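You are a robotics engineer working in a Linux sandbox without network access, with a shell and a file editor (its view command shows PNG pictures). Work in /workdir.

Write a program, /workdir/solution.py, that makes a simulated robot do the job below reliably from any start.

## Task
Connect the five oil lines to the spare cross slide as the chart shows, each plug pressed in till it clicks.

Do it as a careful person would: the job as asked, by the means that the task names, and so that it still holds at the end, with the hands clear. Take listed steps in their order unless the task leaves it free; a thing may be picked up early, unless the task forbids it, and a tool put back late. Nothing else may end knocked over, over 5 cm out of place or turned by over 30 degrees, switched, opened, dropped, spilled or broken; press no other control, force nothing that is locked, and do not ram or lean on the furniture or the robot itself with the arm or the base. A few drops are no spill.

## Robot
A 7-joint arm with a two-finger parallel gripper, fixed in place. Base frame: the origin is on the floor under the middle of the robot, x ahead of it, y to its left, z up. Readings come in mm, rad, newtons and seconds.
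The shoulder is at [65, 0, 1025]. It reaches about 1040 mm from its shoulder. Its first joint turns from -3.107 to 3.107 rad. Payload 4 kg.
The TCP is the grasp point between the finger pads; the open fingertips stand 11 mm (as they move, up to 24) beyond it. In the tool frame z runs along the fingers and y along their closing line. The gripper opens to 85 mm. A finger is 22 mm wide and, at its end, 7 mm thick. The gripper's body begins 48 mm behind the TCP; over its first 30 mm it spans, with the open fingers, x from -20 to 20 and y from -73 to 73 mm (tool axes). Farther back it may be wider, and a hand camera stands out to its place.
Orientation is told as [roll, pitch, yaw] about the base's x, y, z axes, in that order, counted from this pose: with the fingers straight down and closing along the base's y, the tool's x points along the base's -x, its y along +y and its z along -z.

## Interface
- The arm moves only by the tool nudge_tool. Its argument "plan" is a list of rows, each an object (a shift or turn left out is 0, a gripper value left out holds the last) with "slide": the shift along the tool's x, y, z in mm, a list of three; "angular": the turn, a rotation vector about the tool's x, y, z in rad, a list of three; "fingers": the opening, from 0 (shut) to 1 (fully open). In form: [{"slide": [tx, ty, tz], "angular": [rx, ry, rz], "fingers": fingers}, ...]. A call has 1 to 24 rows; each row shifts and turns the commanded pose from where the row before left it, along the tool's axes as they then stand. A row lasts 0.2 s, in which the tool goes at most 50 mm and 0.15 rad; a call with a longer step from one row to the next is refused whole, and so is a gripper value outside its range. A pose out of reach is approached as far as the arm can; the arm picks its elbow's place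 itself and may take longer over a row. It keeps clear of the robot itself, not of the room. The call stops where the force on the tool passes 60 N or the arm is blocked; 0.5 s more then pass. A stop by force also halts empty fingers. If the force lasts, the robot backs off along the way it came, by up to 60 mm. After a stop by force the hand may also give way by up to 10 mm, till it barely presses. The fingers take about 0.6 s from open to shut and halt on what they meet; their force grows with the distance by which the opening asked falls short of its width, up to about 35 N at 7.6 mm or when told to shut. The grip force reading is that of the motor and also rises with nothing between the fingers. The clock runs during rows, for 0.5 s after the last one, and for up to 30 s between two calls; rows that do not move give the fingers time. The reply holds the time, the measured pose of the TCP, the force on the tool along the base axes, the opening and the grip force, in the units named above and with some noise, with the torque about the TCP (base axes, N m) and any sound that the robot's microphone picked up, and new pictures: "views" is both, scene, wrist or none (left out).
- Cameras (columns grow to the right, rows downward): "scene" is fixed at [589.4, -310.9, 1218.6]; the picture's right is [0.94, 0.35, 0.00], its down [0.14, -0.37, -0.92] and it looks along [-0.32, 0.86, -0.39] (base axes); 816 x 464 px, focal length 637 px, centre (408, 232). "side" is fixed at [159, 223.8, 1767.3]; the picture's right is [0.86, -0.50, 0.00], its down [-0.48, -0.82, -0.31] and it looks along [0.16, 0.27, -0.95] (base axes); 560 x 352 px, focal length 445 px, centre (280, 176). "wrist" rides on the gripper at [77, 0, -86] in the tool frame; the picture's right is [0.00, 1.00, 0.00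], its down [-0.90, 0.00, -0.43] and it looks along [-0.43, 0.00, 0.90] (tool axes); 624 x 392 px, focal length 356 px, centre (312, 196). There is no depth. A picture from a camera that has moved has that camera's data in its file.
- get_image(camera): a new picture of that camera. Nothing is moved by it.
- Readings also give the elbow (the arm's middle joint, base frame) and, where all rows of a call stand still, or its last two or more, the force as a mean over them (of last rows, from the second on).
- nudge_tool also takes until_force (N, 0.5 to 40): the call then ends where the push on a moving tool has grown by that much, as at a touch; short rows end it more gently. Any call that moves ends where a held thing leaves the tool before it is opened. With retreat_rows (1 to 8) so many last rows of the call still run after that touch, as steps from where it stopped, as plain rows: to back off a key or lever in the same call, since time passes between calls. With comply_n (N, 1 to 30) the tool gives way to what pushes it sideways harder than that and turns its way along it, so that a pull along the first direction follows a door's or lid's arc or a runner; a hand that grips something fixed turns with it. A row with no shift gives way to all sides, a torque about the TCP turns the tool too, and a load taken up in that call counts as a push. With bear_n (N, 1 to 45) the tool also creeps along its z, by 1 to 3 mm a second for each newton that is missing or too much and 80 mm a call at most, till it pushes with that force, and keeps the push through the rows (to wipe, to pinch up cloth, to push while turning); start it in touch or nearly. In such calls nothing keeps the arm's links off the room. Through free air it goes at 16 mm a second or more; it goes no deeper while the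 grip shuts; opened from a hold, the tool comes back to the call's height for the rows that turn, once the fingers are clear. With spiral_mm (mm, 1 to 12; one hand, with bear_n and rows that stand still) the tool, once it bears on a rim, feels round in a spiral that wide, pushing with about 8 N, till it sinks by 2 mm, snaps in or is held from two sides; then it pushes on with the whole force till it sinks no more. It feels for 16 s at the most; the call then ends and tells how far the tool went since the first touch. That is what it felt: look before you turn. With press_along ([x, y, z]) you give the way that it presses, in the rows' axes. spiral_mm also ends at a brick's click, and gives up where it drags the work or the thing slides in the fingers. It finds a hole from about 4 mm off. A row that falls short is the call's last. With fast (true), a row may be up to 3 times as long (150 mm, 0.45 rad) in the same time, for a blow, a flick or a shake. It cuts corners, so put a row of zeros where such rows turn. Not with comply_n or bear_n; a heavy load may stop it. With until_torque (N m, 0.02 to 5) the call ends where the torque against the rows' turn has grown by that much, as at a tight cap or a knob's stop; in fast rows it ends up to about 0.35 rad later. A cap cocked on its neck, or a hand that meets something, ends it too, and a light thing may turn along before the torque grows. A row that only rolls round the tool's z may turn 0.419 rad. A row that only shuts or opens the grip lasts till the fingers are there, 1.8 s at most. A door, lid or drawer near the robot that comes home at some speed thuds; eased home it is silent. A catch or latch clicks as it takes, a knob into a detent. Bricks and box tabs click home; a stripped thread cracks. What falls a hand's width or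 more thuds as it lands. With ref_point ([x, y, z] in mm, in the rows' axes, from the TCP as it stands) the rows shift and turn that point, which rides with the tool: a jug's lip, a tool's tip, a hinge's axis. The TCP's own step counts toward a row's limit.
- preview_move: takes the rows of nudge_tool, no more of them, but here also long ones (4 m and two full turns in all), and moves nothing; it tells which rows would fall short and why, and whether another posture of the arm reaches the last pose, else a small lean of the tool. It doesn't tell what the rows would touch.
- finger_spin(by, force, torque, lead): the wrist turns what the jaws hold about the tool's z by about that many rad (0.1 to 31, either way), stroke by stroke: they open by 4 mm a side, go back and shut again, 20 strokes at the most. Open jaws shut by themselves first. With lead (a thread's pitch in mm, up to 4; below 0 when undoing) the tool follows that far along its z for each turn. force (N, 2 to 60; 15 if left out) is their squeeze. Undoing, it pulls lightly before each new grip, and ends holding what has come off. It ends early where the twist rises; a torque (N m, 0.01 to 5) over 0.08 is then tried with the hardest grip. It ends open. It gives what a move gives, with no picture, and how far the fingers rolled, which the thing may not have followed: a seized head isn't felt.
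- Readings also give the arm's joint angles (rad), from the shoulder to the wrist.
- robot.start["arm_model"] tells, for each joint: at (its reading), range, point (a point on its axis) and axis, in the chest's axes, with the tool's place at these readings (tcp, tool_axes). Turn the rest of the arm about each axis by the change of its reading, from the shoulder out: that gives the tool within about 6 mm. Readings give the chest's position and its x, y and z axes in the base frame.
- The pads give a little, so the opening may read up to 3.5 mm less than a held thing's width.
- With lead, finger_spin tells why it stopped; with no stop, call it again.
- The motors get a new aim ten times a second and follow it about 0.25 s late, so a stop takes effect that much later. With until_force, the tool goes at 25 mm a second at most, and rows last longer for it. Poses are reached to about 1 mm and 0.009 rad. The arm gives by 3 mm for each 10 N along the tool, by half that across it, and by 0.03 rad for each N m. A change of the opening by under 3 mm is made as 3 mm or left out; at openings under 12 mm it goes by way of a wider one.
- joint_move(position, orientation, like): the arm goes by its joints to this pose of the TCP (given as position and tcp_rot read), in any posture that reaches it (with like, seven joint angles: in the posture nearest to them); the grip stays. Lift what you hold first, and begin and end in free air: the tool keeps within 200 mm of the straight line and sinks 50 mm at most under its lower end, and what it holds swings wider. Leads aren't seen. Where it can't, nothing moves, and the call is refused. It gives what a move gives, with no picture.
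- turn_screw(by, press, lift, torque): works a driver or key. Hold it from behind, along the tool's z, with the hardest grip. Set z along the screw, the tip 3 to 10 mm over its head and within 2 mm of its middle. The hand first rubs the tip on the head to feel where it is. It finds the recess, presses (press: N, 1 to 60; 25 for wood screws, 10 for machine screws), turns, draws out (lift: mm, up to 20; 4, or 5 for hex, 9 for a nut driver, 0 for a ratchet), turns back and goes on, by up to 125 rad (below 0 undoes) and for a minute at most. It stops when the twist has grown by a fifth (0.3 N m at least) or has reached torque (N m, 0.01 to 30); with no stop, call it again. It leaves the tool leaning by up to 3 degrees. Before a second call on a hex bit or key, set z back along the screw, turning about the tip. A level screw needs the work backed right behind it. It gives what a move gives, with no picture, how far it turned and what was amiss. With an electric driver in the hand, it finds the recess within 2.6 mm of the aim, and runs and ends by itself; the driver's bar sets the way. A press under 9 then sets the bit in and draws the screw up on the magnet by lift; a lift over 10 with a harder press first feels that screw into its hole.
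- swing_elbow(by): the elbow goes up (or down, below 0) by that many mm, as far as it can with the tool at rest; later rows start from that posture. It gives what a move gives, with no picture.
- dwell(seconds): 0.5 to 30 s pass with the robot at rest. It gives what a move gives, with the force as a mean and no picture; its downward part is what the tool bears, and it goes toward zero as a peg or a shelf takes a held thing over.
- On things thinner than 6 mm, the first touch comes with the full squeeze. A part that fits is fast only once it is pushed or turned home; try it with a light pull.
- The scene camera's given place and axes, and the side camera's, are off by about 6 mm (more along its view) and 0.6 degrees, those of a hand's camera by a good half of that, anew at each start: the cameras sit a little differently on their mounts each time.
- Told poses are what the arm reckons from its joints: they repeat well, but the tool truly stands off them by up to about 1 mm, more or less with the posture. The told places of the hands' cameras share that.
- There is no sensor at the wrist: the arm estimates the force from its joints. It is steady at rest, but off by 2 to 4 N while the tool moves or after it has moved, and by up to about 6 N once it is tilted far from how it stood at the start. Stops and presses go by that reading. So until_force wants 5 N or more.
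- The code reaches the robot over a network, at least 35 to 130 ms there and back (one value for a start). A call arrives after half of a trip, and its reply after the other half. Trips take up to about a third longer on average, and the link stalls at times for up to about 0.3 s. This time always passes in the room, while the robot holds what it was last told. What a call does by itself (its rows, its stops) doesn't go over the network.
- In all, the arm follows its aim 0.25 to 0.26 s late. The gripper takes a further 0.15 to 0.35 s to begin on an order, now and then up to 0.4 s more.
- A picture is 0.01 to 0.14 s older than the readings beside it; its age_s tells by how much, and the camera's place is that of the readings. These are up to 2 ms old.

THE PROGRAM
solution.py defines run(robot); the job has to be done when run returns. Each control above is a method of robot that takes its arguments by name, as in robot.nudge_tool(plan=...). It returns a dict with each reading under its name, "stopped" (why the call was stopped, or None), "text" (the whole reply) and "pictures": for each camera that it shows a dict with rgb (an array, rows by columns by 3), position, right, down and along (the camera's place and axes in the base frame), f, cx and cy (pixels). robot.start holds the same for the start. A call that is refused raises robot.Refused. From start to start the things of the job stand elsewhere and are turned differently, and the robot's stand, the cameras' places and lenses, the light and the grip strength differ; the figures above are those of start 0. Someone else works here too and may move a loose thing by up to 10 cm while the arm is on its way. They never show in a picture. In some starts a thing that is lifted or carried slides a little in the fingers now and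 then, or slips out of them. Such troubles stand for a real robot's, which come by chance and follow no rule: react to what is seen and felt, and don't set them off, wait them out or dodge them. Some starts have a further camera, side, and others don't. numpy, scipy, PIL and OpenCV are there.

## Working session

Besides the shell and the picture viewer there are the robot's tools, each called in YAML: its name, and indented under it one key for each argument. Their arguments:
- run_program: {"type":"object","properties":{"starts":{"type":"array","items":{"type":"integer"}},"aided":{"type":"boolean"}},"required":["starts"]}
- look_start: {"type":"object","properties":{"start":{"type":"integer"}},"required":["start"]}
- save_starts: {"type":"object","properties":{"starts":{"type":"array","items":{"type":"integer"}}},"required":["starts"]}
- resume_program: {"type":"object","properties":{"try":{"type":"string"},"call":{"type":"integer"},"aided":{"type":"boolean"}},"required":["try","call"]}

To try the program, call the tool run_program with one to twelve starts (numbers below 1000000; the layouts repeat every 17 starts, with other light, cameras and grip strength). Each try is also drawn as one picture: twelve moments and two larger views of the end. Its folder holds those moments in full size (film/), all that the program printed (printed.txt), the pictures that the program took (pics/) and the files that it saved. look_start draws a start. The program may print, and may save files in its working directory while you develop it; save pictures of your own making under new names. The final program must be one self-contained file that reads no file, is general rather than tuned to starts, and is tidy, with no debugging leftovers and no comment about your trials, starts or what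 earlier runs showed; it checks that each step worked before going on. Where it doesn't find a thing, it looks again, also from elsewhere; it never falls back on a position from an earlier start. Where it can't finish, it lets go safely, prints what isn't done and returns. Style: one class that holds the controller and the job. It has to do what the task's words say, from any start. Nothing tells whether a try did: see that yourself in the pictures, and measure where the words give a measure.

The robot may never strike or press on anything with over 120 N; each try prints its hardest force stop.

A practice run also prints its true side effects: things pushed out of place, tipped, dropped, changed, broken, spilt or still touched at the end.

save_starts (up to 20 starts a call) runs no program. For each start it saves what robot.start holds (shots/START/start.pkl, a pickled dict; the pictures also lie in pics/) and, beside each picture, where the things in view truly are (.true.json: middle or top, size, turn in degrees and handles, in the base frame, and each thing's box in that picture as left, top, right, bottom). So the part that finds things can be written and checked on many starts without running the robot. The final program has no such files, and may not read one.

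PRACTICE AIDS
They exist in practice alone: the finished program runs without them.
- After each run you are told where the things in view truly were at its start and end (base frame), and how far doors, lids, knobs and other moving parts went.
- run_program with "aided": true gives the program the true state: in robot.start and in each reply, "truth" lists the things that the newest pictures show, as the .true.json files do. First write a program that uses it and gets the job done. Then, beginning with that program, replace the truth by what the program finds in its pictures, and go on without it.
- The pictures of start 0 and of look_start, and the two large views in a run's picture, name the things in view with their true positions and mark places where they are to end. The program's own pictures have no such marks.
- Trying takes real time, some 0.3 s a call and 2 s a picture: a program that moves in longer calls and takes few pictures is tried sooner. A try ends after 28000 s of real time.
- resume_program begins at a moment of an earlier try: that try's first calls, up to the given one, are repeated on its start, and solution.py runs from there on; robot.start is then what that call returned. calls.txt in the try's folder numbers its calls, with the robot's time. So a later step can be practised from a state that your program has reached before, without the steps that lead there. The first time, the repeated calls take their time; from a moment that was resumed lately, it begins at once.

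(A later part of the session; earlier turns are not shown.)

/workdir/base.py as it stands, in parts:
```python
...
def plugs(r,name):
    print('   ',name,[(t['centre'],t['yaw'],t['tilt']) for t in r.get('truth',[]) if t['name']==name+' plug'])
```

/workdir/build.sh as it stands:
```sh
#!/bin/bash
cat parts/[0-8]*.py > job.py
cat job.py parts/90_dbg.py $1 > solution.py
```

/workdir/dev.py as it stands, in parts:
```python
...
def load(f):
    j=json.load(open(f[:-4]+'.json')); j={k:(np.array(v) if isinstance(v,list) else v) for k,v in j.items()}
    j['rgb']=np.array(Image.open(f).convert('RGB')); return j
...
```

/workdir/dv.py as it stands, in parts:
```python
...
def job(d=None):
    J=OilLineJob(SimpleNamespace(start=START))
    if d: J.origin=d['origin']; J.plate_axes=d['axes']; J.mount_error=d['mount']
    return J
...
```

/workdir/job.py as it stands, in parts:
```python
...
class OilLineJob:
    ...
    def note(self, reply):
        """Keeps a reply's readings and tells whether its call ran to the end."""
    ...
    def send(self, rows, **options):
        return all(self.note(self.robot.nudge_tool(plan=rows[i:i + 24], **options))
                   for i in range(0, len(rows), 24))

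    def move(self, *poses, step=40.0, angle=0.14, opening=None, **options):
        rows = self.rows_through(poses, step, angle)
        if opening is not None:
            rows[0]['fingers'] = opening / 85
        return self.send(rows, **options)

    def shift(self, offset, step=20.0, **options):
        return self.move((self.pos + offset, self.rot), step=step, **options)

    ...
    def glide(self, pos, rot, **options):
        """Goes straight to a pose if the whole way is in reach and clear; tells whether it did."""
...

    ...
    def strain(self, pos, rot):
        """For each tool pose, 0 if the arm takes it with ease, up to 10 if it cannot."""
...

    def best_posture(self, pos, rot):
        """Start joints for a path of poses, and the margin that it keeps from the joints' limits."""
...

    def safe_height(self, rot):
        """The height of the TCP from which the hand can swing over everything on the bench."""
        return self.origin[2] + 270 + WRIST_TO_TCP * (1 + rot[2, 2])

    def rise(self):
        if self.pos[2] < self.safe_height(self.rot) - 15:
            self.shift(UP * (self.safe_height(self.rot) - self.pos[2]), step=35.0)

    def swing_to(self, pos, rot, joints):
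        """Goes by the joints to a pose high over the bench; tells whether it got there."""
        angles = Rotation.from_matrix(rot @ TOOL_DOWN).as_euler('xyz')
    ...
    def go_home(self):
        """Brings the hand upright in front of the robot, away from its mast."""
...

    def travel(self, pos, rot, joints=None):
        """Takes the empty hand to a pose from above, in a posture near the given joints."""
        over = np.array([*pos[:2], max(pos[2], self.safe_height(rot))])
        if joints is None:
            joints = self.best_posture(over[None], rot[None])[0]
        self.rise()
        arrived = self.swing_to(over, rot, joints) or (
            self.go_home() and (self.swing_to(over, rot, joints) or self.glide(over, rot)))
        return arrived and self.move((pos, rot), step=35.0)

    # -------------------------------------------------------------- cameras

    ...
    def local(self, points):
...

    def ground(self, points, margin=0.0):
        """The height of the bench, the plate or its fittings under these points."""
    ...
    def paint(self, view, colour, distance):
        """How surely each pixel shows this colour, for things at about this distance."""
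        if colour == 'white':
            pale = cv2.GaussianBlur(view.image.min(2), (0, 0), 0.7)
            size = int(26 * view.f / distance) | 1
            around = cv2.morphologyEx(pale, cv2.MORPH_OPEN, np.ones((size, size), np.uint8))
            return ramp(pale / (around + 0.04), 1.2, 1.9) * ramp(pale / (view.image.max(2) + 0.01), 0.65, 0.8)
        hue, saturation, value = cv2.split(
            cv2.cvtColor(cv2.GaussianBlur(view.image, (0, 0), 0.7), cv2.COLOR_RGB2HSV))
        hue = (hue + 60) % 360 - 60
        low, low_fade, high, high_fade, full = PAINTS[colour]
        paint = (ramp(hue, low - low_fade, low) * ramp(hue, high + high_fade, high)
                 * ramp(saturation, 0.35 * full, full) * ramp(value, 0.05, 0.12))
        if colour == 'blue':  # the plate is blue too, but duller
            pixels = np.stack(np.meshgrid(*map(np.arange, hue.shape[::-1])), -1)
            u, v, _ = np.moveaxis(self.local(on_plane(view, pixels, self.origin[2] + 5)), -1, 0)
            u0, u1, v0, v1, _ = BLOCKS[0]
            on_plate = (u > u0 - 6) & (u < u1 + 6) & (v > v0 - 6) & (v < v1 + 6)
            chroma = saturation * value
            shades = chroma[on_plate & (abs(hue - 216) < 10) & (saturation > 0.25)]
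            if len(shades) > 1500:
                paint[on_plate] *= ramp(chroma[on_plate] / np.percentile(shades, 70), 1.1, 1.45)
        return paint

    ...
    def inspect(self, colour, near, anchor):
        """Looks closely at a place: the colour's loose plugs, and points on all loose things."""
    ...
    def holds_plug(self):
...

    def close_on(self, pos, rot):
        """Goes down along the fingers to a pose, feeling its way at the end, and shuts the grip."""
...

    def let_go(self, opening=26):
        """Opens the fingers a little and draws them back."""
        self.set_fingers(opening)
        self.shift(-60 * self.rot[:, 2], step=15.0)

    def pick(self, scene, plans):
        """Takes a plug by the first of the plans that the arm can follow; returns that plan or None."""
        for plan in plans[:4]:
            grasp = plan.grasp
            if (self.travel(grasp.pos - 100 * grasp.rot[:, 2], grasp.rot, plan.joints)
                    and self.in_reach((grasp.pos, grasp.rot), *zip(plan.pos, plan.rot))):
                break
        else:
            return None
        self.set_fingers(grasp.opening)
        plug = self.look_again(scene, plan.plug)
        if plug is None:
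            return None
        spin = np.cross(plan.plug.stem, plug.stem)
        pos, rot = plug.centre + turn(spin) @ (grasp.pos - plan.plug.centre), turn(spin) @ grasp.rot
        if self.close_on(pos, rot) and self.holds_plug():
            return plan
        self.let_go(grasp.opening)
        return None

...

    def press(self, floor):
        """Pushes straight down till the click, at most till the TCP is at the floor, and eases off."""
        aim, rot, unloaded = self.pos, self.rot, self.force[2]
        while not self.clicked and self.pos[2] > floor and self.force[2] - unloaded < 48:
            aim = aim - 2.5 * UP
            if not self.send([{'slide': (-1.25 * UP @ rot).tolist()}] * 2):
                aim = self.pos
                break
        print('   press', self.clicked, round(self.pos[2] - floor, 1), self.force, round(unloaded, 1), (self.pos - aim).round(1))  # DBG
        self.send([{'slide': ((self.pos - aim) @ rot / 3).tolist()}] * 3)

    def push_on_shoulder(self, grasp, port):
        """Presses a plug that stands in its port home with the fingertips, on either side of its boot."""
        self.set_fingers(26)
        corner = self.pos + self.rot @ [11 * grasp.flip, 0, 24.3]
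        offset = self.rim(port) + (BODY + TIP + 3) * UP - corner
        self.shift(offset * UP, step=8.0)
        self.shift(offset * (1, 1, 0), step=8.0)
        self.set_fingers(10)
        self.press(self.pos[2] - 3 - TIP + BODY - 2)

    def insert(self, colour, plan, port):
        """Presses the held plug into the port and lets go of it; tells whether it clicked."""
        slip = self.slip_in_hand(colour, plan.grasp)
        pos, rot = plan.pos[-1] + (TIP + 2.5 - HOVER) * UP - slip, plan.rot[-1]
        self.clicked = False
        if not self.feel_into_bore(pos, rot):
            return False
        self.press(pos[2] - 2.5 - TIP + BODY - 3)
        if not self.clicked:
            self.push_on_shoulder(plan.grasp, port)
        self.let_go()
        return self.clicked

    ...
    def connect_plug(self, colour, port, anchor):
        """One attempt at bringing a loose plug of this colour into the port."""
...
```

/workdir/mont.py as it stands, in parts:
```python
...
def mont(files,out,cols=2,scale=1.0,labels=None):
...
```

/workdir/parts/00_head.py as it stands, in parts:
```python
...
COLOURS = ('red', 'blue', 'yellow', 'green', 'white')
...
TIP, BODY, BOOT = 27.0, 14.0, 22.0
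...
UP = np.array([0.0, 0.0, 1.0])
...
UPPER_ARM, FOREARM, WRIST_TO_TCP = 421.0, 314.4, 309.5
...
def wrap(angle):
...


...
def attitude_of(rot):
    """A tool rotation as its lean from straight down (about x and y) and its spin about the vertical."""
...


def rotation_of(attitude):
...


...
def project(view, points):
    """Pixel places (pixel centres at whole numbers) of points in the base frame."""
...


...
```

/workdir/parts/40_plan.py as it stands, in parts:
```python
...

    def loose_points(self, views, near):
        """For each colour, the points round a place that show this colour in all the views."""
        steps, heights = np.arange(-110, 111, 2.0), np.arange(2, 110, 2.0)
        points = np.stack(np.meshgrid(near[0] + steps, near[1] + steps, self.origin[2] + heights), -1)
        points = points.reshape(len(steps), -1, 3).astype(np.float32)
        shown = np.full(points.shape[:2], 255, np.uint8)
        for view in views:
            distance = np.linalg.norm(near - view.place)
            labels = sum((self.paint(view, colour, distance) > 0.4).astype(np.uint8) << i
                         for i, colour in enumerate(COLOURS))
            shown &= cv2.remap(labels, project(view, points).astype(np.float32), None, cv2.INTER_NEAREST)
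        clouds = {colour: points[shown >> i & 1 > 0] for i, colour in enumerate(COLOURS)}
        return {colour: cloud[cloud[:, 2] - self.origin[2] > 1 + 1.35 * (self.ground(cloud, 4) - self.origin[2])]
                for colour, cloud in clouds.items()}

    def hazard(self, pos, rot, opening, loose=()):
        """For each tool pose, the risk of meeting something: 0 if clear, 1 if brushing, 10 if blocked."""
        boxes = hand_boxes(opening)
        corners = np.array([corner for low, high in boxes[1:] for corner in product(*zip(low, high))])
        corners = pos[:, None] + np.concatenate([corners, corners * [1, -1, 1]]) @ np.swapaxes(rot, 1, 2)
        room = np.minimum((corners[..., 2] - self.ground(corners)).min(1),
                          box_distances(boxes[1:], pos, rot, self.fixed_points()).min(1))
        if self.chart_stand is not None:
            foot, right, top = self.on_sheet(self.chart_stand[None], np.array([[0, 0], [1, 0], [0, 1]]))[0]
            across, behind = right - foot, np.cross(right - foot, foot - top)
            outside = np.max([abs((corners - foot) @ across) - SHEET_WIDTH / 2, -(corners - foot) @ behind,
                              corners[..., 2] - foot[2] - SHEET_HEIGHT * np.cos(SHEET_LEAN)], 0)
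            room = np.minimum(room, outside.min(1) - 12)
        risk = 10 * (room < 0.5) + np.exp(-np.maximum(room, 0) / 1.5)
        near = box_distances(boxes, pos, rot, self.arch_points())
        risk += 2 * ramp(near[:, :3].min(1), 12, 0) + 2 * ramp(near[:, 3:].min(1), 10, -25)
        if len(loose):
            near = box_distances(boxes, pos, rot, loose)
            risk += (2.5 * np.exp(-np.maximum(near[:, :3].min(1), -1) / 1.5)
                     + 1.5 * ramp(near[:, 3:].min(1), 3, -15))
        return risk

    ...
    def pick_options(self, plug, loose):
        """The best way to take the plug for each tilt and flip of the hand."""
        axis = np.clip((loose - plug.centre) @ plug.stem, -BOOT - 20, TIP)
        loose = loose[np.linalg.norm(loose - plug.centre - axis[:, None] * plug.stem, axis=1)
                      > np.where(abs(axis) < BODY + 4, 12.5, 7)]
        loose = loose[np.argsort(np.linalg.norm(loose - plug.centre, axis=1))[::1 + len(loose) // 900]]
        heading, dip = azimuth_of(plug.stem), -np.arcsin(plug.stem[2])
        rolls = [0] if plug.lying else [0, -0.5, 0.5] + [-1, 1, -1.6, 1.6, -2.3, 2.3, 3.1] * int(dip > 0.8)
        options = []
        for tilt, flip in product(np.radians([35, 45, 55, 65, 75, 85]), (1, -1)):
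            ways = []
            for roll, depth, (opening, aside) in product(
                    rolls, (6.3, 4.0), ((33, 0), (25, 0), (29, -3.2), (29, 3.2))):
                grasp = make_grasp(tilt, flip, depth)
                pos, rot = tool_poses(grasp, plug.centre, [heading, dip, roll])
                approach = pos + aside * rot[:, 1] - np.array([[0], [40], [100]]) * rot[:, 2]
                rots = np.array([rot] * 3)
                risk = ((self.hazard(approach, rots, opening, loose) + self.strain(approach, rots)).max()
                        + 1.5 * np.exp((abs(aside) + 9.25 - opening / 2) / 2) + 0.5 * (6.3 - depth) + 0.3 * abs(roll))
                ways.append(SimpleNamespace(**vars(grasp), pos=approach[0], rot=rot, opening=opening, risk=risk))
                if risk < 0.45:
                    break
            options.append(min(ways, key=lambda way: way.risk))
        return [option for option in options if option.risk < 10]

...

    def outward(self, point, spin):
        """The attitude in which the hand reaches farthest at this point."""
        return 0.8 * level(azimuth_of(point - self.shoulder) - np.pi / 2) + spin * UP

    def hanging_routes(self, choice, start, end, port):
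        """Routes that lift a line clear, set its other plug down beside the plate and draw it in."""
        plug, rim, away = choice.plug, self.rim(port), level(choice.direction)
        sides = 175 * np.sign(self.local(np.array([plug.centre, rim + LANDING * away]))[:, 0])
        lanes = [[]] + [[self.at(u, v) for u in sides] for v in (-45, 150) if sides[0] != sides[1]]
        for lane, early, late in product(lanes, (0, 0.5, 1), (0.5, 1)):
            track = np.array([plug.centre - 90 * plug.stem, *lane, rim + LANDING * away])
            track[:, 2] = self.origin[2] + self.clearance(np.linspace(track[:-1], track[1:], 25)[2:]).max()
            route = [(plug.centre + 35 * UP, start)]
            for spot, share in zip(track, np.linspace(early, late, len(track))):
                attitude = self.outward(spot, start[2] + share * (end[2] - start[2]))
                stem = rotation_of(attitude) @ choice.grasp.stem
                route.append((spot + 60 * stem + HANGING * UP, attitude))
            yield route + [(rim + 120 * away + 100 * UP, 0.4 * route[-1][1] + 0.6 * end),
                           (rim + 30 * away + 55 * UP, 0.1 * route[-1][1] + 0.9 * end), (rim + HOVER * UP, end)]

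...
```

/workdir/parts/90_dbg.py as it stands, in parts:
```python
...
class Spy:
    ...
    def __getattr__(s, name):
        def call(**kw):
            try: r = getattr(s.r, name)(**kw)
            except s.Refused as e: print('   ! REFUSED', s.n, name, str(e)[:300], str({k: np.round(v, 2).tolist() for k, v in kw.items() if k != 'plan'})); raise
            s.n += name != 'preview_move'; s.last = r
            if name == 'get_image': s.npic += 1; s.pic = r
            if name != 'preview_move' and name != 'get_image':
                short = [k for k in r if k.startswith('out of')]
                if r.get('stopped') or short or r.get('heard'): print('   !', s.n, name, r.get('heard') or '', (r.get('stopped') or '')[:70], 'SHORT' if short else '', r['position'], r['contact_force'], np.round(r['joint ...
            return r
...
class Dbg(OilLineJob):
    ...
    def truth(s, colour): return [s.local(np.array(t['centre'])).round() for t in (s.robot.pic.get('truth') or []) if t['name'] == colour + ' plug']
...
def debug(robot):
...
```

```bash
cd /workdir; cat $(ls -d runs/* | tail -1)/printed.txt | grep -v '^$' | cut -c1-200
```

```text
# 18 t=28 yellow->E
  24 saw [227. -18.   8.] h70 d0 s0.85 [190.  -7.   8.] h75 d0 s0.85 true [190.  -4.   8.] [228. -16.   8.]
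   again [0.3 1.4 0. ] 0.86
  32 pick ok #0 cost 8.3 risk 5.6 tilt 65/-1 head -135 trail 15 spin -210 top 317 open 18.5
   in hand [ 1.8  1.4 -0.1] 0.77
   true in hand [ 0.5  0.2 -0.3]
   ! 38 nudge_tool  stopped in row 5: it sank and bears again, or is held from two sides;   [465.5, 451.9, 816.1] [1.8, 1.5, -1.0] 
   spiral [ -1.8  -1.3 -12. ] [ 1.8  1.5 -1. ]
   ! 44 nudge_tool snap   [466.6, 451.9, 809.7] [-1.5, -1.3, 14.4] 
   press True 0.1 [-1.5 -1.3 14.4] -1.0 [1.1 0.  8.6]
# 47 t=95 yellow->3
  56 saw [258. 184.   9.] h6 d6 s0.88 true [95. 81. 61.] [260. 186.   9.]
   ! REFUSED 57 joint_move it found no way there; nothing moved {'position': [619.11, 456.38, 1079.24], 'orientation': [0.0, 0.68, 2.46], 'like': [0.87, 1.35, 0.0, 0.56, -2.43, -1.3, 1.36]}
   ! REFUSED 58 joint_move it found no way there; nothing moved {'position': [619.11, 456.38, 1079.24], 'orientation': [0.0, 0.68, 2.46], 'like': [0.87, 1.35, 0.0, 0.56, -2.43, -1.3, 1.36]}
   ! REFUSED 58 joint_move it found no way there; nothing moved {'position': [619.11, 456.38, 1079.24], 'orientation': [0.0, 0.68, 2.46], 'like': [0.87, 1.35, 0.0, 0.56, -2.43, -1.3, 1.36]}
   ! REFUSED 59 joint_move it found no way there; nothing moved {'position': [619.11, 456.38, 1079.24], 'orientation': [0.0, 0.68, 2.46], 'like': [0.87, 1.35, 0.0, 0.56, -2.43, -1.3, 1.36]}
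   ! REFUSED 59 joint_move it found no way there; nothing moved {'position': [631.94, 445.89, 1049.03], 'orientation': [0.0, 0.51, 2.46], 'like': [0.8, 1.32, 0.0, 0.54, -2.61, -1.28, 1.5]}
   ! REFUSED 60 joint_move it found no way there; nothing moved {'position': [631.94, 445.89, 1049.03], 'orientation': [0.0, 0.51, 2.46], 'like': [0.8, 1.32, 0.0, 0.54, -2.61, -1.28, 1.5]}
   ! REFUSED 60 joint_move it found no way there; nothing moved {'position': [631.94, 445.89, 1049.03], 'orientation': [0.0, 0.51, 2.46], 'like': [0.8, 1.32, 0.0, 0.54, -2.61, -1.28, 1.5]}
   ! REFUSED 61 joint_move it found no way there; nothing moved {'position': [631.94, 445.89, 1049.03], 'orientation': [0.0, 0.51, 2.46], 'like': [0.8, 1.32, 0.0, 0.54, -2.61, -1.28, 1.5]}
  61 pick FAILED #0 cost 6.2 risk 5.1 tilt 45/1 head -105 trail 40 spin -111 top 189 open 85.3
# 61 t=126 yellow->3
  67 saw [258. 185.   9.] h6 d5 s0.87 true [95. 81. 61.] [260. 186.   9.]
   ! REFUSED 68 joint_move it found no way there; nothing moved {'position': [629.94, 447.68, 1052.62], 'orientation': [0.0, 0.53, 2.46], 'like': [0.81, 1.32, 0.0, 0.54, -2.59, -1.28, 1.48]}
   ! REFUSED 69 joint_move it found no way there; nothing moved {'position': [629.94, 447.68, 1052.62], 'orientation': [0.0, 0.53, 2.46], 'like': [0.81, 1.32, 0.0, 0.54, -2.59, -1.28, 1.48]}
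   ! REFUSED 69 joint_move it found no way there; nothing moved {'position': [629.94, 447.68, 1052.62], 'orientation': [0.0, 0.53, 2.46], 'like': [0.81, 1.32, 0.0, 0.54, -2.59, -1.28, 1.48]}
   ! REFUSED 70 joint_move it found no way there; nothing moved {'position': [629.94, 447.68, 1052.62], 'orientation': [0.0, 0.53, 2.46], 'like': [0.81, 1.32, 0.0, 0.54, -2.59, -1.28, 1.48]}
   ! REFUSED 70 joint_move it found no way there; nothing moved {'position': [629.94, 447.68, 1052.62], 'orientation': [0.0, 0.53, 2.46], 'like': [0.81, 1.32, 0.0, 0.54, -2.59, -1.28, 1.48]}
   ! REFUSED 71 joint_move it found no way there; nothing moved {'position': [629.94, 447.68, 1052.62], 'orientation': [0.0, 0.53, 2.46], 'like': [0.81, 1.32, 0.0, 0.54, -2.59, -1.28, 1.48]}
   ! REFUSED 71 joint_move it found no way there; nothing moved {'position': [629.94, 447.68, 1052.62], 'orientation': [0.0, 0.53, 2.46], 'like': [0.81, 1.32, 0.0, 0.54, 0.55, 1.28, -1.66]}
   ! REFUSED 72 joint_move it found no way there; nothing moved {'position': [629.94, 447.68, 1052.62], 'orientation': [0.0, 0.53, 2.46], 'like': [0.81, 1.32, 0.0, 0.54, 0.55, 1.28, -1.66]}
  72 pick FAILED #0 cost 6.2 risk 5.0 tilt 55/1 head -135 trail 40 spin -141 top 189 open 85.3
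# 72 t=143 yellow->3
  78 saw [258. 185.   8.] h5 d-0 s0.84 true [95. 81. 61.] [260. 186.   9.]
   ! REFUSED 79 joint_move it found no way there; nothing moved {'position': [623.95, 453.19, 1066.09], 'orientation': [0.0, 0.61, 2.45], 'like': [0.84, 1.34, 0.0, 0.54, -2.5, -1.29, 1.41]}
   ! REFUSED 80 joint_move it found no way there; nothing moved {'position': [623.95, 453.19, 1066.09], 'orientation': [0.0, 0.61, 2.45], 'like': [0.84, 1.34, 0.0, 0.54, -2.5, -1.29, 1.41]}
   ! REFUSED 80 joint_move it found no way there; nothing moved {'position': [623.95, 453.19, 1066.09], 'orientation': [0.0, 0.61, 2.45], 'like': [0.84, 1.34, 0.0, 0.54, -2.5, -1.29, 1.41]}
   ! REFUSED 81 joint_move it found no way there; nothing moved {'position': [623.95, 453.19, 1066.09], 'orientation': [0.0, 0.61, 2.45], 'like': [0.84, 1.34, 0.0, 0.54, -2.5, -1.29, 1.41]}
   ! REFUSED 81 joint_move it found no way there; nothing moved {'position': [623.95, 453.19, 1066.09], 'orientation': [0.0, 0.61, 2.45], 'like': [0.84, 1.34, 0.0, 0.54, -2.5, -1.29, 1.41]}
   ! REFUSED 82 joint_move it found no way there; nothing moved {'position': [623.95, 453.19, 1066.09], 'orientation': [0.0, 0.61, 2.45], 'like': [0.84, 1.34, 0.0, 0.54, -2.5, -1.29, 1.41]}
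   ! REFUSED 82 joint_move it found no way there; nothing moved {'position': [623.95, 453.19, 1066.09], 'orientation': [0.0, 0.61, 2.45], 'like': [0.84, 1.34, 0.0, 0.54, 0.64, 1.29, -1.73]}
   ! REFUSED 83 joint_move it found no way there; nothing moved {'position': [623.95, 453.19, 1066.09], 'orientation': [0.0, 0.61, 2.45], 'like': [0.84, 1.34, 0.0, 0.54, 0.64, 1.29, -1.73]}
  83 pick FAILED #0 cost 6.4 risk 5.2 tilt 55/1 head -135 trail 40 spin -140 top 188 open 85.3
# 83 t=162 yellow->3
  89 saw [258. 184.   9.] h6 d5 s0.87 true [95. 81. 61.] [260. 186.   9.]
   ! REFUSED 90 joint_move it found no way there; nothing moved {'position': [617.61, 457.39, 1082.11], 'orientation': [0.0, 0.7, 2.46], 'like': [0.87, 1.36, 0.0, 0.56, -2.41, -1.3, 1.35]}
   ! REFUSED 91 joint_move it found no way there; nothing moved {'position': [617.61, 457.39, 1082.11], 'orientation': [0.0, 0.7, 2.46], 'like': [0.87, 1.36, 0.0, 0.56, -2.41, -1.3, 1.35]}
   ! REFUSED 91 joint_move it found no way there; nothing moved {'position': [617.61, 457.39, 1082.11], 'orientation': [0.0, 0.7, 2.46], 'like': [0.87, 1.36, 0.0, 0.56, -2.41, -1.3, 1.35]}
   ! REFUSED 92 joint_move it found no way there; nothing moved {'position': [617.61, 457.39, 1082.11], 'orientation': [0.0, 0.7, 2.46], 'like': [0.87, 1.36, 0.0, 0.56, -2.41, -1.3, 1.35]}
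   ! REFUSED 92 joint_move it found no way there; nothing moved {'position': [617.61, 457.39, 1082.11], 'orientation': [0.0, 0.7, 2.46], 'like': [0.87, 1.36, 0.0, 0.56, -2.41, -1.3, 1.35]}
   ! REFUSED 93 joint_move it found no way there; nothing moved {'position': [617.61, 457.39, 1082.11], 'orientation': [0.0, 0.7, 2.46], 'like': [0.87, 1.36, 0.0, 0.56, -2.41, -1.3, 1.35]}
   ! REFUSED 93 joint_move it found no way there; nothing moved {'position': [617.61, 457.39, 1082.11], 'orientation': [0.0, 0.7, 2.46], 'like': [0.87, 1.36, 0.0, 0.56, -2.41, -1.3, 1.35]}
   ! REFUSED 94 joint_move it found no way there; nothing moved {'position': [617.61, 457.39, 1082.11], 'orientation': [0.0, 0.7, 2.46], 'like': [0.87, 1.36, 0.0, 0.56, -2.41, -1.3, 1.35]}
  94 pick FAILED #0 cost 6.1 risk 5.0 tilt 45/1 head -105 trail 40 spin -111 top 189 open 85.3
# 94 t=181 yellow->3
  100 saw [258. 185.   8.] h6 d0 s0.81 true [95. 81. 61.] [260. 186.   9.]
   ! REFUSED 101 joint_move it found no way there; nothing moved {'position': [623.54, 452.79, 1066.09], 'orientation': [0.0, 0.61, 2.46], 'like': [0.84, 1.34, 0.0, 0.56, -2.5, -1.28, 1.41]}
   ! REFUSED 102 joint_move it found no way there; nothing moved {'position': [623.54, 452.79, 1066.09], 'orientation': [0.0, 0.61, 2.46], 'like': [0.84, 1.34, 0.0, 0.56, -2.5, -1.28, 1.41]}
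   ! REFUSED 102 joint_move it found no way there; nothing moved {'position': [623.54, 452.79, 1066.09], 'orientation': [0.0, 0.61, 2.46], 'like': [0.84, 1.34, 0.0, 0.56, -2.5, -1.28, 1.41]}
   ! REFUSED 103 joint_move it found no way there; nothing moved {'position': [623.54, 452.79, 1066.09], 'orientation': [0.0, 0.61, 2.46], 'like': [0.84, 1.34, 0.0, 0.56, -2.5, -1.28, 1.41]}
   ! REFUSED 103 joint_move it found no way there; nothing moved {'position': [623.54, 452.79, 1066.09], 'orientation': [0.0, 0.61, 2.46], 'like': [0.84, 1.34, 0.0, 0.56, -2.5, -1.28, 1.41]}
   ! REFUSED 104 joint_move it found no way there; nothing moved {'position': [623.54, 452.79, 1066.09], 'orientation': [0.0, 0.61, 2.46], 'like': [0.84, 1.34, 0.0, 0.56, -2.5, -1.28, 1.41]}
   ! REFUSED 104 joint_move it found no way there; nothing moved {'position': [623.54, 452.79, 1066.09], 'orientation': [0.0, 0.61, 2.46], 'like': [0.84, 1.34, 0.0, 0.56, 0.64, 1.28, -1.73]}
   ! REFUSED 105 joint_move it found no way there; nothing moved {'position': [623.54, 452.79, 1066.09], 'orientation': [0.0, 0.61, 2.46], 'like': [0.84, 1.34, 0.0, 0.56, 0.64, 1.28, -1.73]}
  105 pick FAILED #0 cost 6.4 risk 5.2 tilt 55/1 head -135 trail 40 spin -141 top 188 open 85.3
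# 105 t=199 yellow->3
  111 saw [258. 185.   8.] h6 d6 s0.84 true [95. 81. 61.] [260. 186.   9.]
   ! REFUSED 112 joint_move it found no way there; nothing moved {'position': [619.47, 456.65, 1079.18], 'orientation': [-0.0, 0.68, 2.45], 'like': [0.87, 1.36, 0.0, 0.55, -2.43, -1.3, 1.36]}
   ! REFUSED 113 joint_move it found no way there; nothing moved {'position': [619.47, 456.65, 1079.18], 'orientation': [-0.0, 0.68, 2.45], 'like': [0.87, 1.36, 0.0, 0.55, -2.43, -1.3, 1.36]}
   ! REFUSED 113 joint_move it found no way there; nothing moved {'position': [619.47, 456.65, 1079.18], 'orientation': [-0.0, 0.68, 2.45], 'like': [0.87, 1.36, 0.0, 0.55, -2.43, -1.3, 1.36]}
   ! REFUSED 114 joint_move it found no way there; nothing moved {'position': [619.47, 456.65, 1079.18], 'orientation': [-0.0, 0.68, 2.45], 'like': [0.87, 1.36, 0.0, 0.55, -2.43, -1.3, 1.36]}
   ! REFUSED 114 joint_move it found no way there; nothing moved {'position': [619.47, 456.65, 1079.18], 'orientation': [-0.0, 0.68, 2.45], 'like': [0.87, 1.36, 0.0, 0.55, -2.43, -1.3, 1.36]}
   ! REFUSED 115 joint_move it found no way there; nothing moved {'position': [619.47, 456.65, 1079.18], 'orientation': [-0.0, 0.68, 2.45], 'like': [0.87, 1.36, 0.0, 0.55, -2.43, -1.3, 1.36]}
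   ! REFUSED 115 joint_move it found no way there; nothing moved {'position': [619.47, 456.65, 1079.18], 'orientation': [-0.0, 0.68, 2.45], 'like': [0.87, 1.36, 0.0, 0.55, -2.43, -1.3, 1.36]}
   ! REFUSED 116 joint_move it found no way there; nothing moved {'position': [619.47, 456.65, 1079.18], 'orientation': [-0.0, 0.68, 2.45], 'like': [0.87, 1.36, 0.0, 0.55, -2.43, -1.3, 1.36]}
  116 pick FAILED #0 cost 6.2 risk 5.1 tilt 45/1 head -105 trail 40 spin -111 top 189 open 85.3
# 116 t=219 green->D
  124 saw [-409.  -19.    8.] h115 d0 s0.88 [-373.   -4.    8.] h111 d-0 s0.87 true [-411.  -16.    8.] [-375.   -0.    8.]
   again [0.3 0.4 0. ] 0.95
  132 pick ok #0 cost 8.5 risk 5.2 tilt 45/1 head -165 trail 15 spin 84 top 400 open 18.9
   in hand [2.7 0.7 1.3] 0.78
   true in hand [1.5 0.4 1.4]
   ! 138 nudge_tool  stopped in row 5: it sank and bears again, or is held from two sides;   [476.8, 526.2, 821.6] [0.5, 1.6, -0.3] 
   spiral [ -0.3   0.1 -12.1] [ 0.5  1.6 -0.3]
   press False -0.0 [-10.3 -10.3  40.3] -0.3 [ 0.3  0.7 31.1]
   press False 1.8 [-12.8 -11.   48.7] -1.4 [-0.5  1.5 36.3]
# 182 t=322 green->D
  188 saw [ 52. 129.  60.] h-139 d82 s0.61 true [132. 198.  10.] [ 53. 131.  64.]
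   ! REFUSED 189 joint_move it found no way there; nothing moved {'position': [428.14, 567.64, 1076.17], 'orientation': [-0.08, -0.66, -0.51], 'like': [1.18, 1.25, 0.0, 0.64, 0.64, 1.47, 1.28]}
   ! REFUSED 191 joint_move it found no way there; nothing moved {'position': [428.14, 567.64, 1076.17], 'orientation': [-0.08, -0.66, -0.51], 'like': [1.18, 1.25, 0.0, 0.64, 0.64, 1.47, 1.28]}
   ! REFUSED 191 joint_move it found no way there; nothing moved {'position': [428.14, 567.64, 1076.17], 'orientation': [-0.08, -0.66, -0.51], 'like': [1.18, 1.25, 0.0, 0.64, 0.64, 1.47, 1.28]}
   ! REFUSED 192 joint_move it found no way there; nothing moved {'position': [428.14, 567.64, 1076.17], 'orientation': [-0.08, -0.66, -0.51], 'like': [1.18, 1.25, 0.0, 0.64, 0.64, 1.47, 1.28]}
   ! REFUSED 192 joint_move it found no way there; nothing moved {'position': [428.14, 567.64, 1076.17], 'orientation': [-0.08, -0.66, -0.51], 'like': [1.18, 1.25, 0.0, 0.64, 0.64, 1.47, 1.28]}
   ! REFUSED 193 joint_move it found no way there; nothing moved {'position': [428.14, 567.64, 1076.17], 'orientation': [-0.08, -0.66, -0.51], 'like': [1.18, 1.25, 0.0, 0.64, 0.64, 1.47, 1.28]}
   ! REFUSED 193 joint_move it found no way there; nothing moved {'position': [428.14, 567.64, 1076.17], 'orientation': [-0.08, -0.66, -0.51], 'like': [1.18, 1.25, 0.0, 0.64, 0.64, 1.47, 1.28]}
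   ! REFUSED 194 joint_move it found no way there; nothing moved {'position': [428.14, 567.64, 1076.17], 'orientation': [-0.08, -0.66, -0.51], 'like': [1.18, 1.25, 0.0, 0.64, 0.64, 1.47, 1.28]}
  194 pick FAILED #0 cost 6.6 risk 4.4 tilt 45/1 head -165 trail 15 spin 1 top 364 open 85.3
# 194 t=344 green->D
  200 saw [131. 196.  10.] h79 d11 s0.84 true [132. 198.  10.] [ 53. 131.  64.]
   again [-0.3 -0.5  0.1] 0.89
   ! 207 nudge_tool  stopped in row 8: the force on the tool changed by as much as was aske  [580.1, 497.7, 790.6] [2.3, 1.4, 2.1] 
  209 pick FAILED #0 cost 9.8 risk 7.3 tilt 45/1 head -165 trail 15 spin 116 top 392 open 32.8
# 209 t=366 green->D
  215 saw [131. 195.   8.] h77 d0 s0.83 true [131. 199.  10.] [ 52. 130.  64.]
  NO PLAN
# 215 t=372 green->D
  221 saw [131. 195.   8.] h77 d0 s0.84 true [131. 199.  10.] [ 52. 130.  64.]
  NO PLAN
# 221 t=380 green->D
  227 saw [131. 196.   9.] h78 d7 s0.85 true [131. 199.  10.] [ 52. 130.  64.]
  NO PLAN
# 227 t=390 green->4
  233 saw [131. 196.   8.] h78 d6 s0.87 true [131. 199.  10.] [ 52. 130.  64.]
   again [-0.6  0.3  1.6] 0.94
  241 pick ok #0 cost 8.4 risk 5.9 tilt 65/1 head -135 trail 0 spin 147 top 342 open 18.5
   in hand [ 2.8  0.2 -0.2] 0.16
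   true in hand [ 8.7 -0.9  1.5]
   spiral [ 2.2  5.6 -8.8] [-3.9  5.5  7.2]
   ! 267 nudge_tool  stopped in row 2: the arm was blocked (hand on something outside); the  [375.6, 439.6, 808.9] [-0.4, -0.1, -0.2] 
   press False 1.0 [-0.4 -0.1 -0.2] 7.2 [0. 0. 0.]
   press False -2.3 [ 0.4  1.  -2.2] -2.1 [-0.4  0.7 -0.3]
# 283 t=485 green->4
  289 saw [35. 21. 45.] h-159 d-11 s0.91 true [32. 20. 46.] [ 52. 130.  64.]
  NO PLAN
# 289 t=494 green->4
  295 saw [34. 21. 45.] h-162 d-3 s0.86 true [32. 20. 46.] [ 52. 130.  64.]
  NO PLAN
# 295 t=504 green->4
  301 saw [35. 21. 45.] h-162 d-1 s0.86 true [32. 20. 46.] [ 52. 130.  64.]
  NO PLAN
# 301 t=514 green->4
  307 saw [35. 21. 45.] h-162 d-1 s0.86 true [32. 20. 46.] [ 52. 130.  64.]
  NO PLAN
# 307 t=525 green->4
  313 saw [35. 20. 45.] h-163 d-1 s0.85 true [32. 20. 46.] [ 52. 130.  64.]
  NO PLAN
# 313 t=536 white->5
  319 saw [-373.  146.    8.] h82 d0 s0.93 [-335.  135.    8.] h79 d0 s0.92 true [-373.  149.    8.] [-335.  138.    8.]
   again [0.3 0.4 0. ] 0.95
  327 pick ok #0 cost 8.1 risk 5.2 tilt 35/1 head 165 trail 0 spin 86 top 383 open 18.5
   in hand [ 1.2 -1.2 -0.3] 0.5
   true in hand [-0.2 -0.1 -0.3]
   ! 333 nudge_tool snap stopped in row 5: it sank and bears again, or is held from two sides;   [406.1, 426.3, 817.9] [1.0, 1.2, -0.3] 
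   spiral [  1.3   0.4 -15.7] [ 1.   1.2 -0.3]
   press True 2.8 [ 1.   1.2 -0.3] -0.3 [0. 0. 0.]
# 336 t=602 white->C
   ! 337 nudge_tool   SHORT [389.7, 456.5, 1059.3] [0.5, 0.9, -1.6] [1.3 1.  0.5 0.4 0.1 2.1 1.2]
  345 saw [223. -35.   8.] h31 d-0 s0.89 true [225. -34.   8.] [72. -0. 62.]
   again [-0.6  0.5  0. ] 1.0
  353 pick ok #0 cost 7.1 risk 5.5 tilt 65/1 head -165 trail -48 spin 164 top 188 open 18.5
   in hand [2.6 1.6 0.2] 0.38
   true in hand [ 4.1 -0.6  0.2]
   ! 359 nudge_tool  stopped in row 5: it sank and bears again, or is held from two sides;   [401.4, 529.0, 819.0] [1.7, 1.0, 0.9] 
   spiral [-0.4 -0.4 -7.4] [1.7 1.  0.9]
   ! 364 nudge_tool snap   [401.4, 529.3, 815.2] [-1.5, -1.9, 11.3] 
   press True 7.3 [-1.5 -1.9 11.3] 0.9 [0.  0.3 8.7]
# 367 t=678 red->B
   ! 368 nudge_tool   SHORT [354.6, 556.0, 1126.6] [0.4, 1.2, -1.7] [1.5 1.2 0.4 0.1 0.8 2.1 1.7]
  376 saw [183. 178.   8.] h103 d-0 s0.76 [158. 175.   4.] h94 d-7 s0.70 true [158. 177.   8.] [182. 180.   8.]
   again [0.1 0.2 0. ] 0.85
  384 pick FAILED #0 cost 9.7 risk 5.8 tilt 55/1 head -120 trail 165 spin 137 top 376 open 33.2
# 384 t=713 red->B
  390 saw [183. 178.   8.] h103 d0 s0.76 [153. 180.   8.] h100 d0 s0.75 true [152. 182.   8.] [182. 180.   8.]
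   again [-0.2  0.5  0. ] 0.88
  398 pick FAILED #0 cost 9.5 risk 5.6 tilt 55/1 head -120 trail 165 spin 137 top 376 open 32.8
# 398 t=742 red->B
  404 saw [152. 183.   8.] h101 d-0 s0.79 [183. 179.   8.] h103 d-0 s0.77 true [151. 184.   8.] [182. 180.   8.]
   again [-0.7 -0.9  0. ] 0.87
  412 pick ok #0 cost 9.7 risk 5.8 tilt 55/1 head -120 trail 165 spin 137 top 376 open 18.5
   ! 413 nudge_tool thud   [452.9, 551.9, 1107.9] [1.4, -0.2, -1.7] 
   in hand [ 0.4  0.6 -0.3] 0.92
   true in hand [ 0.3 -0.4 -1.9]
   ! 418 nudge_tool  stopped in row 5: the arm was blocked (arm near the robot's body); the  [397.8, 583.7, 822.2] [1.1, 1.7, -1.7] 
   spiral [ 0.4 -2.7 -7.3] [ 1.1  1.7 -1.7]
   ! 428 nudge_tool snap   [398.0, 585.0, 812.2] [-3.6, -2.8, 19.3] 
   press True 1.2 [-3.6 -2.8 19.3] -1.7 [ 0.2  1.3 15. ]
# 431 t=808 blue->A
  437 saw [-243.  187.    8.] h75 d0 s0.87 [-206.  176.    8.] h74 d-0 s0.87 true [-244.  190.    8.] [-206.  179.    8.]
   again [-0.3  1.3  0. ] 0.93
  445 pick ok #0 cost 8.2 risk 6.7 tilt 45/1 head -60 trail 165 spin -135 top 308 open 18.5
   in hand [ 1.7 -0.8  0.8] 0.76
   true in hand [ 1.1  0.3 -0.4]
   ! 450 nudge_tool  stopped in row 5: it sank and bears again, or is held from two sides;   [347.4, 566.4, 819.6] [0.3, 1.4, 1.9] 
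   spiral [  0.8  -1.1 -13.2] [0.3 1.4 1.9]
   ! 456 nudge_tool snap   [347.7, 567.4, 814.5] [-0.4, -1.9, 12.2] 
   press True 0.2 [-0.4 -1.9 12.2] 1.9 [0.3 1.  9.9]
# 459 t=865 blue->2
  468 saw [-286.  112.   11.] h144 d22 s0.81 true [-95.  80.  61.] [-287.  113.   11.]
   again [ 0.1 -0.3  0.7] 0.96
  476 pick ok #0 cost 5.7 risk 4.9 tilt 55/1 head -135 trail 126 spin 81 top 141 open 18.5
   in hand [ 0.6  1.3 -0. ] 0.94
   true in hand [ 0.7 -0.6  0.9]
   ! 481 nudge_tool  stopped in row 5: it sank and bears again, or is held from two sides;   [317.8, 487.6, 817.3] [2.0, 1.3, -1.4] 
   spiral [ -0.7  -0.9 -12.4] [ 2.   1.3 -1.4]
   ! 485 nudge_tool snap   [317.7, 487.8, 812.8] [-1.8, -0.9, 11.0] 
   press True 1.6 [-1.8 -0.9 11. ] -1.4 [-0.1  0.2  5.5]
# 488 t=935 red->1
  497 saw [-94. 176.  13.] h162 d7 s0.85 true [-95. 179.  10.] [-52. 131.  61.]
  NO PLAN
# 497 t=950 red->1
  503 saw [-93. 178.   8.] h163 d0 s0.82 true [-95. 179.  10.] [-52. 131.  61.]
  NO PLAN
# 503 t=959 red->1
  509 saw [-93. 178.   8.] h163 d0 s0.82 true [-95. 179.  10.] [-52. 131.  61.]
  NO PLAN
# 509 t=968 red->1
  515 saw [-93. 177.  11.] h161 d9 s0.86 true [-95. 179.  10.] [-52. 131.  61.]
  NO PLAN
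# 515 t=977 red->1
  521 saw [-93. 178.  10.] h163 d6 s0.86 true [-95. 179.  10.] [-52. 131.  61.]
  NO PLAN
# 521 t=986 red->1
  527 saw [-93. 178.  10.] h163 d8 s0.86 true [-95. 179.  10.] [-52. 131.  61.]
  NO PLAN
SEATED 25ABCE 1004.6 124
```

```bash
cd /workdir && cat >> dv.py <<'EOF'
dd=lambda a: round(np.degrees(wrap(a+np.pi/4)))
def rundir(n,start=None): return sorted(glob.glob(f'runs/{n:03d}_start{"*" if start is None else start}'))[0]
def scene(n,call,start=None):
    d=pickle.load(open(f'{rundir(n,start)}/scene_{call}.pkl','rb')); J=job(); vars(J).update(d['state'])
    views=[SimpleNamespace(**{**v,'image':v['image'].astype(np.float32)/200}) for v in d['views']]; it=iter(views)
    J.look=lambda *a,**k: next(it)
    return J,J.inspect(d['colour'],d['near'],d['anchor']),d
EOF
cat > t15.py <<'EOF'
from dv import *
ims=[]
for call in (24,56,437):
    J,sc,d=scene(22,call); p=sc.plugs[0]; F=np.column_stack([p.stem,np.cross(UP,p.stem),UP])
    print({c:len(v) for c,v in sc.loose.items()})
    im=np.zeros((400,400,3),np.uint8)
    for c,v in sc.loose.items():
        q=(v-p.centre)@F; col=dict(red=(255,0,0),blue=(60,60,255),yellow=(255,255,0),green=(0,255,0),white=(255,255,255))[c]
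        for x,y,z in q:
            if abs(y)<60: cv2.circle(im,(int(280+2*x),int(120-2*y)),1,col,-1)
            if abs(y)<15: cv2.circle(im,(int(280+2*x),int(370-2*z)),1,col,-1)
    ims.append(Image.fromarray(im))
mont(ims,'tmp/m1.png',3,1)
EOF
python3 t15.py
```

```text
{'red': 881, 'blue': 0, 'yellow': 3322, 'green': 0, 'white': 647}
{'red': 2886, 'blue': 0, 'yellow': 2926, 'green': 0, 'white': 7}
{'red': 3, 'blue': 4093, 'yellow': 0, 'green': 0, 'white': 2308}
```

View /workdir/tmp/m1.png

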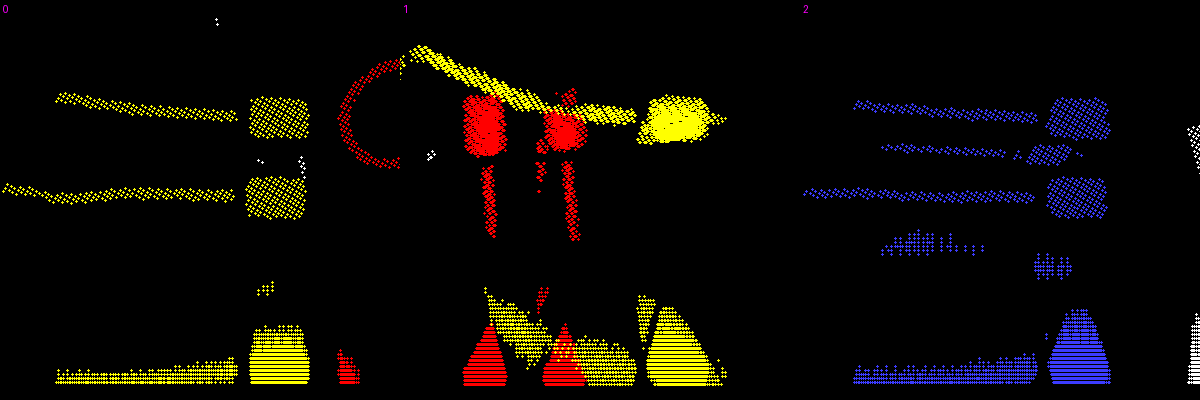

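```bash
cd /workdir && cat > ed.py <<'EOF'
import glob
def sub(a,b,f=None):
    fs=[f] if f else [f for f in sorted(glob.glob('/workdir/parts/*.py')) if a in open(f).read()]
    assert len(fs)==1,(fs,a[:80]); s=open(fs[0]).read(); assert s.count(a)==1,(s.count(a),a[:80]); open(fs[0],'w').write(s.replace(a,b))
def method(name,text):
    """replace a whole method (with decorator) or function"""
    import re
    for f in sorted(glob.glob('/workdir/parts/[0-8]*.py')):
        s=open(f).read(); m=re.search(r'^(    @staticmethod\n)?( *)def '+name+r'\(.*\n(?:(?:\2 +.*)?\n)*',s,re.M)
        if m:
            old=m.group(0); tail=old[len(old.rstrip('\n')):]
            open(f,'w').write(s.replace(old,text.strip('\n')+tail if text.strip() else '')); return
    raise KeyError(name)
EOF
python3 - <<'EOF'
from ed import *
method('loose_points','''
    def loose_points(self, views, near):
        """For each colour, points on the loose things round a place: the middles of the upright
        stretches of space that show this colour in all the views."""
        corner = np.array([*near[:2] - 120, self.origin[2] - 30])
        points = (corner + 2 * np.moveaxis(np.mgrid[:121, :121, :80], 0, -1)).astype(np.float32)
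        shown = np.full(points.shape[:3], 255, np.uint8)
        for view in views:
            distance = np.linalg.norm(near - view.place)
            labels = sum((self.paint(view, colour, distance) > 0.45).astype(np.uint8) << i
                         for i, colour in enumerate(COLOURS))
            pixels = project(view, points).astype(np.float32).reshape(121, -1, 2)
            shown &= cv2.remap(labels, pixels, None, cv2.INTER_NEAREST).reshape(shown.shape)
        clouds = {}
        for i, colour in enumerate(COLOURS):
            edges = np.diff((shown >> i & 1).astype(np.int8), prepend=0, append=0)
            cloud = corner + np.argwhere(edges > 0) + np.argwhere(edges < 0) - UP
            cloud = cloud[cloud[:, 2] - self.origin[2] > 1.45 * (self.ground(cloud, 4) - self.origin[2]) - 4]
            clouds[colour] = np.maximum(cloud, (-np.inf, -np.inf, self.origin[2] + 3))
        return clouds
''')
sub("around = cv2.morphologyEx(pale, cv2.MORPH_OPEN,","around = cv2.morphologyEx(view.image.max(2), cv2.MORPH_OPEN,")
method('box_distances','''
def box_distances(boxes, pos, rot, points, ignored=0):
    """For each tool pose and hand box, the distance of the nearest point but the ignored few."""
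    result = np.full((len(pos), len(boxes)), 99.0)
    for i in range(len(pos)):
        p = ((points - pos[i]) @ rot[i]).astype(np.float32)
        p[:, 1] = abs(p[:, 1])
        p = p[(abs(p[:, 0] - 25) < 95) & (p[:, 1] < 85) & (p[:, 2] < 40), None]
        if len(p) > ignored:
            out = np.maximum(boxes[:, 0] - p, p - boxes[:, 1])
            distances = np.linalg.norm(np.maximum(out, 0), axis=-1) + np.minimum(out.max(-1), 0)
            result[i] = np.partition(distances, ignored, 0)[ignored]
    return result
''')
sub("near = box_distances(boxes, pos, rot, loose)","near = box_distances(boxes, pos, rot, loose, ignored=3)")
sub("""        loose = loose[np.argsort(np.linalg.norm(loose - plug.centre, axis=1))[::1 + len(loose) // 900]]
""","")
method('safe_height','''
    def overhead(self, pos, rot):
        """A pose in reach, over or near this one, from which the hand can swing over all on the bench."""
        attitude = attitude_of(rot)
        for share in (0, 0.3, 0.6, 1):
            rot = rotation_of(attitude + share * (self.outward(pos, attitude[2]) - attitude))
            wrist = pos - WRIST_TO_TCP * rot[:, 2] - self.shoulder
            wrist[2] = max(wrist[2], self.origin[2] + 270 + WRIST_TO_TCP - self.shoulder[2])
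            wrist[:2] *= min(1, np.sqrt(700 ** 2 - min(wrist[2], 650) ** 2) / np.hypot(*wrist[:2]))
            high = self.shoulder + wrist + WRIST_TO_TCP * rot[:, 2]
            if self.strain(high[None], rot[None])[0] == 0:
                break
        return high, rot
''')
method('rise','''
    def rise(self):
        high, rot = self.overhead(self.pos, self.rot)
        if high[2] - self.pos[2] > 15:
            self.move((high, rot), step=35.0)
''')
method('travel','''
    def travel(self, pos, rot, joints=None):
        """Takes the empty hand to a pose from above, in a posture near the given joints."""
        over = self.overhead(pos, rot)
        if joints is None:
            joints = self.best_posture(over[0][None], over[1][None])[0]
        self.rise()
        arrived = self.swing_to(*over, joints) or (
            self.go_home() and (self.swing_to(*over, joints) or self.glide(*over)))
        return arrived and self.move((pos, rot), step=35.0)
''')
t=open('parts/40_plan.py').read(); i=t.index('    def outward'); j=t.index('    def hanging_routes'); m=t[i:j]; open('parts/40_plan.py','w').write(t[:i]+t[j:])
sub('    def overhead(',m+'    def overhead(')
method('press','''
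    def press(self, floor):
        """Pushes straight down till the click, at most till the TCP is at the floor, and eases off.
        The aim gives way to side forces, which would jam the stem."""
        aim, rot, unloaded = self.pos, self.rot, self.force
        while not self.clicked and self.pos[2] > floor and self.force[2] - unloaded[2] < 50:
            step = np.clip(0.12 * (self.force - unloaded), -0.8, 0.8) * (1, 1, 0) - 2.5 * UP
            aim = aim + step if self.send([{'slide': (step @ rot).tolist()}]) else self.pos
            print('      ', (self.pos - aim).round(1), round(self.pos[2] - floor, 1), self.force)  # DBG2
            if self.reply['stopped']:
                break
        print('   press', self.clicked, round(self.pos[2] - floor, 1), self.force, unloaded, (self.pos - aim).round(1))  # DBG
        self.send([{'slide': ((self.pos - aim) @ rot / 3).tolist()}] * 3)
''')
sub("self.press(pos[2] - 2.5 - TIP + BODY - 3)","self.press(pos[2] - 2.5 - TIP + BODY - 6)")
sub("self.press(self.pos[2] - 3 - TIP + BODY - 2)","self.press(self.pos[2] - 3 - TIP + BODY - 5)")
sub("self.shift(-60 * self.rot[:, 2], step=15.0)","self.shift(-100 * self.rot[:, 2], step=20.0)")
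sub("""        if self.close_on(pos, rot) and self.holds_plug():
            return plan
""","""        if self.close_on(pos, rot) and self.holds_plug():
            return plan
        print('   missed', (self.pos - pos).round(1), self.reply['opening'])  # DBG
""")
sub("if r.get('stopped') or short or r.get('heard'):","if (r.get('stopped') and 'it sank' not in r['stopped']) or short or r.get('heard') not in (None, 'snap'):")
sub("str(e)[:300], str({k: np.round(v, 2).tolist() for k, v in kw.items() if k != 'plan'})","str(e)[:60]")
EOF
cat > e11.py <<'EOF'
def resume(robot, path):
    J=debug(robot); vars(J).update(pickle.load(open('/workdir/'+path,'rb'))); J.note(robot.dwell(seconds=.5)); return J
def run(robot):
    J=resume(robot,'runs/022_start0/state_116.pkl')
    def carry(plan,leashed):
        for i in range(0,len(plan.pos),3):
            J.move(*zip(plan.pos[i:i+3],plan.rot[i:i+3]),step=28.,angle=.1); J.robot.get_image(camera='scene'); print(J.local(J.pos).round(),*J.truth('green'))
        return True
    J.carry=carry
    J.connect_plug('green','D',None)
EOF
./build.sh e11.py; python3 t15.py; cat > t16.py <<'EOF'
from dv import *
for call in (24,56,124,319,345,376,437,468):
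    J,sc,d=scene(22,call); loose=np.concatenate(list(sc.loose.values()))
    for p in sc.plugs: print(call,sc.colour,' '.join(f'{np.degrees(o.tilt)*o.flip:.0f}:{o.risk:.1f}' for o in J.pick_options(p,loose)))
EOF
python3 t16.py
```

```text
{'red': 348, 'blue': 0, 'yellow': 598, 'green': 0, 'white': 270}
{'red': 510, 'blue': 0, 'yellow': 483, 'green': 0, 'white': 9}
{'red': 16, 'blue': 666, 'yellow': 0, 'green': 0, 'white': 4233}
24 yellow 55:0.7 -55:0.7 65:1.0 -65:1.0 75:5.0 -75:5.0 85:5.0 -85:5.0
24 yellow 55:1.5 -55:1.5 65:1.7 -65:1.7 75:1.3 -75:1.3 85:1.5 -85:1.5
56 yellow 35:7.0 45:5.0 -45:5.5 55:5.0 -55:5.3 65:5.0 -65:5.5
124 green 35:5.2 45:5.2 -45:5.2 55:5.2 -55:5.2 65:5.2 -65:5.2 75:5.2 -75:5.2 85:5.2 -85:5.2
124 green 35:5.2 45:5.2 -45:5.2 55:5.2 -55:5.2 65:5.2 -65:5.2 75:5.2 -75:5.2 85:5.3 -85:5.3
319 white 35:0.7 45:1.3 -45:1.3 55:3.5 -55:3.5
319 white 35:0.8 45:1.3 -45:1.3 55:1.7 -55:1.7 65:2.2 -65:2.2
345 white 35:4.9 45:1.9 -45:1.9 55:1.9 -55:1.9 65:1.5 -65:1.5 75:0.4 -75:1.4 85:0.4 -85:1.4
376 red 45:6.1 -45:6.1 55:5.8 -55:5.8 65:5.4 -65:5.4 75:5.4 -75:5.4 85:5.4 -85:5.4
376 red 
437 blue 35:4.9 45:2.7 -45:2.7 55:5.2 -55:5.2 65:5.0 -65:5.0
437 blue 35:4.9 45:4.4 -45:4.4 55:5.5 -55:5.5 65:5.0 -65:5.0 75:4.9 -75:4.9
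468 blue 35:1.1 -35:1.1 45:0.1 -45:0.8 55:0.0 -55:0.7 65:1.4 -65:2.0
```

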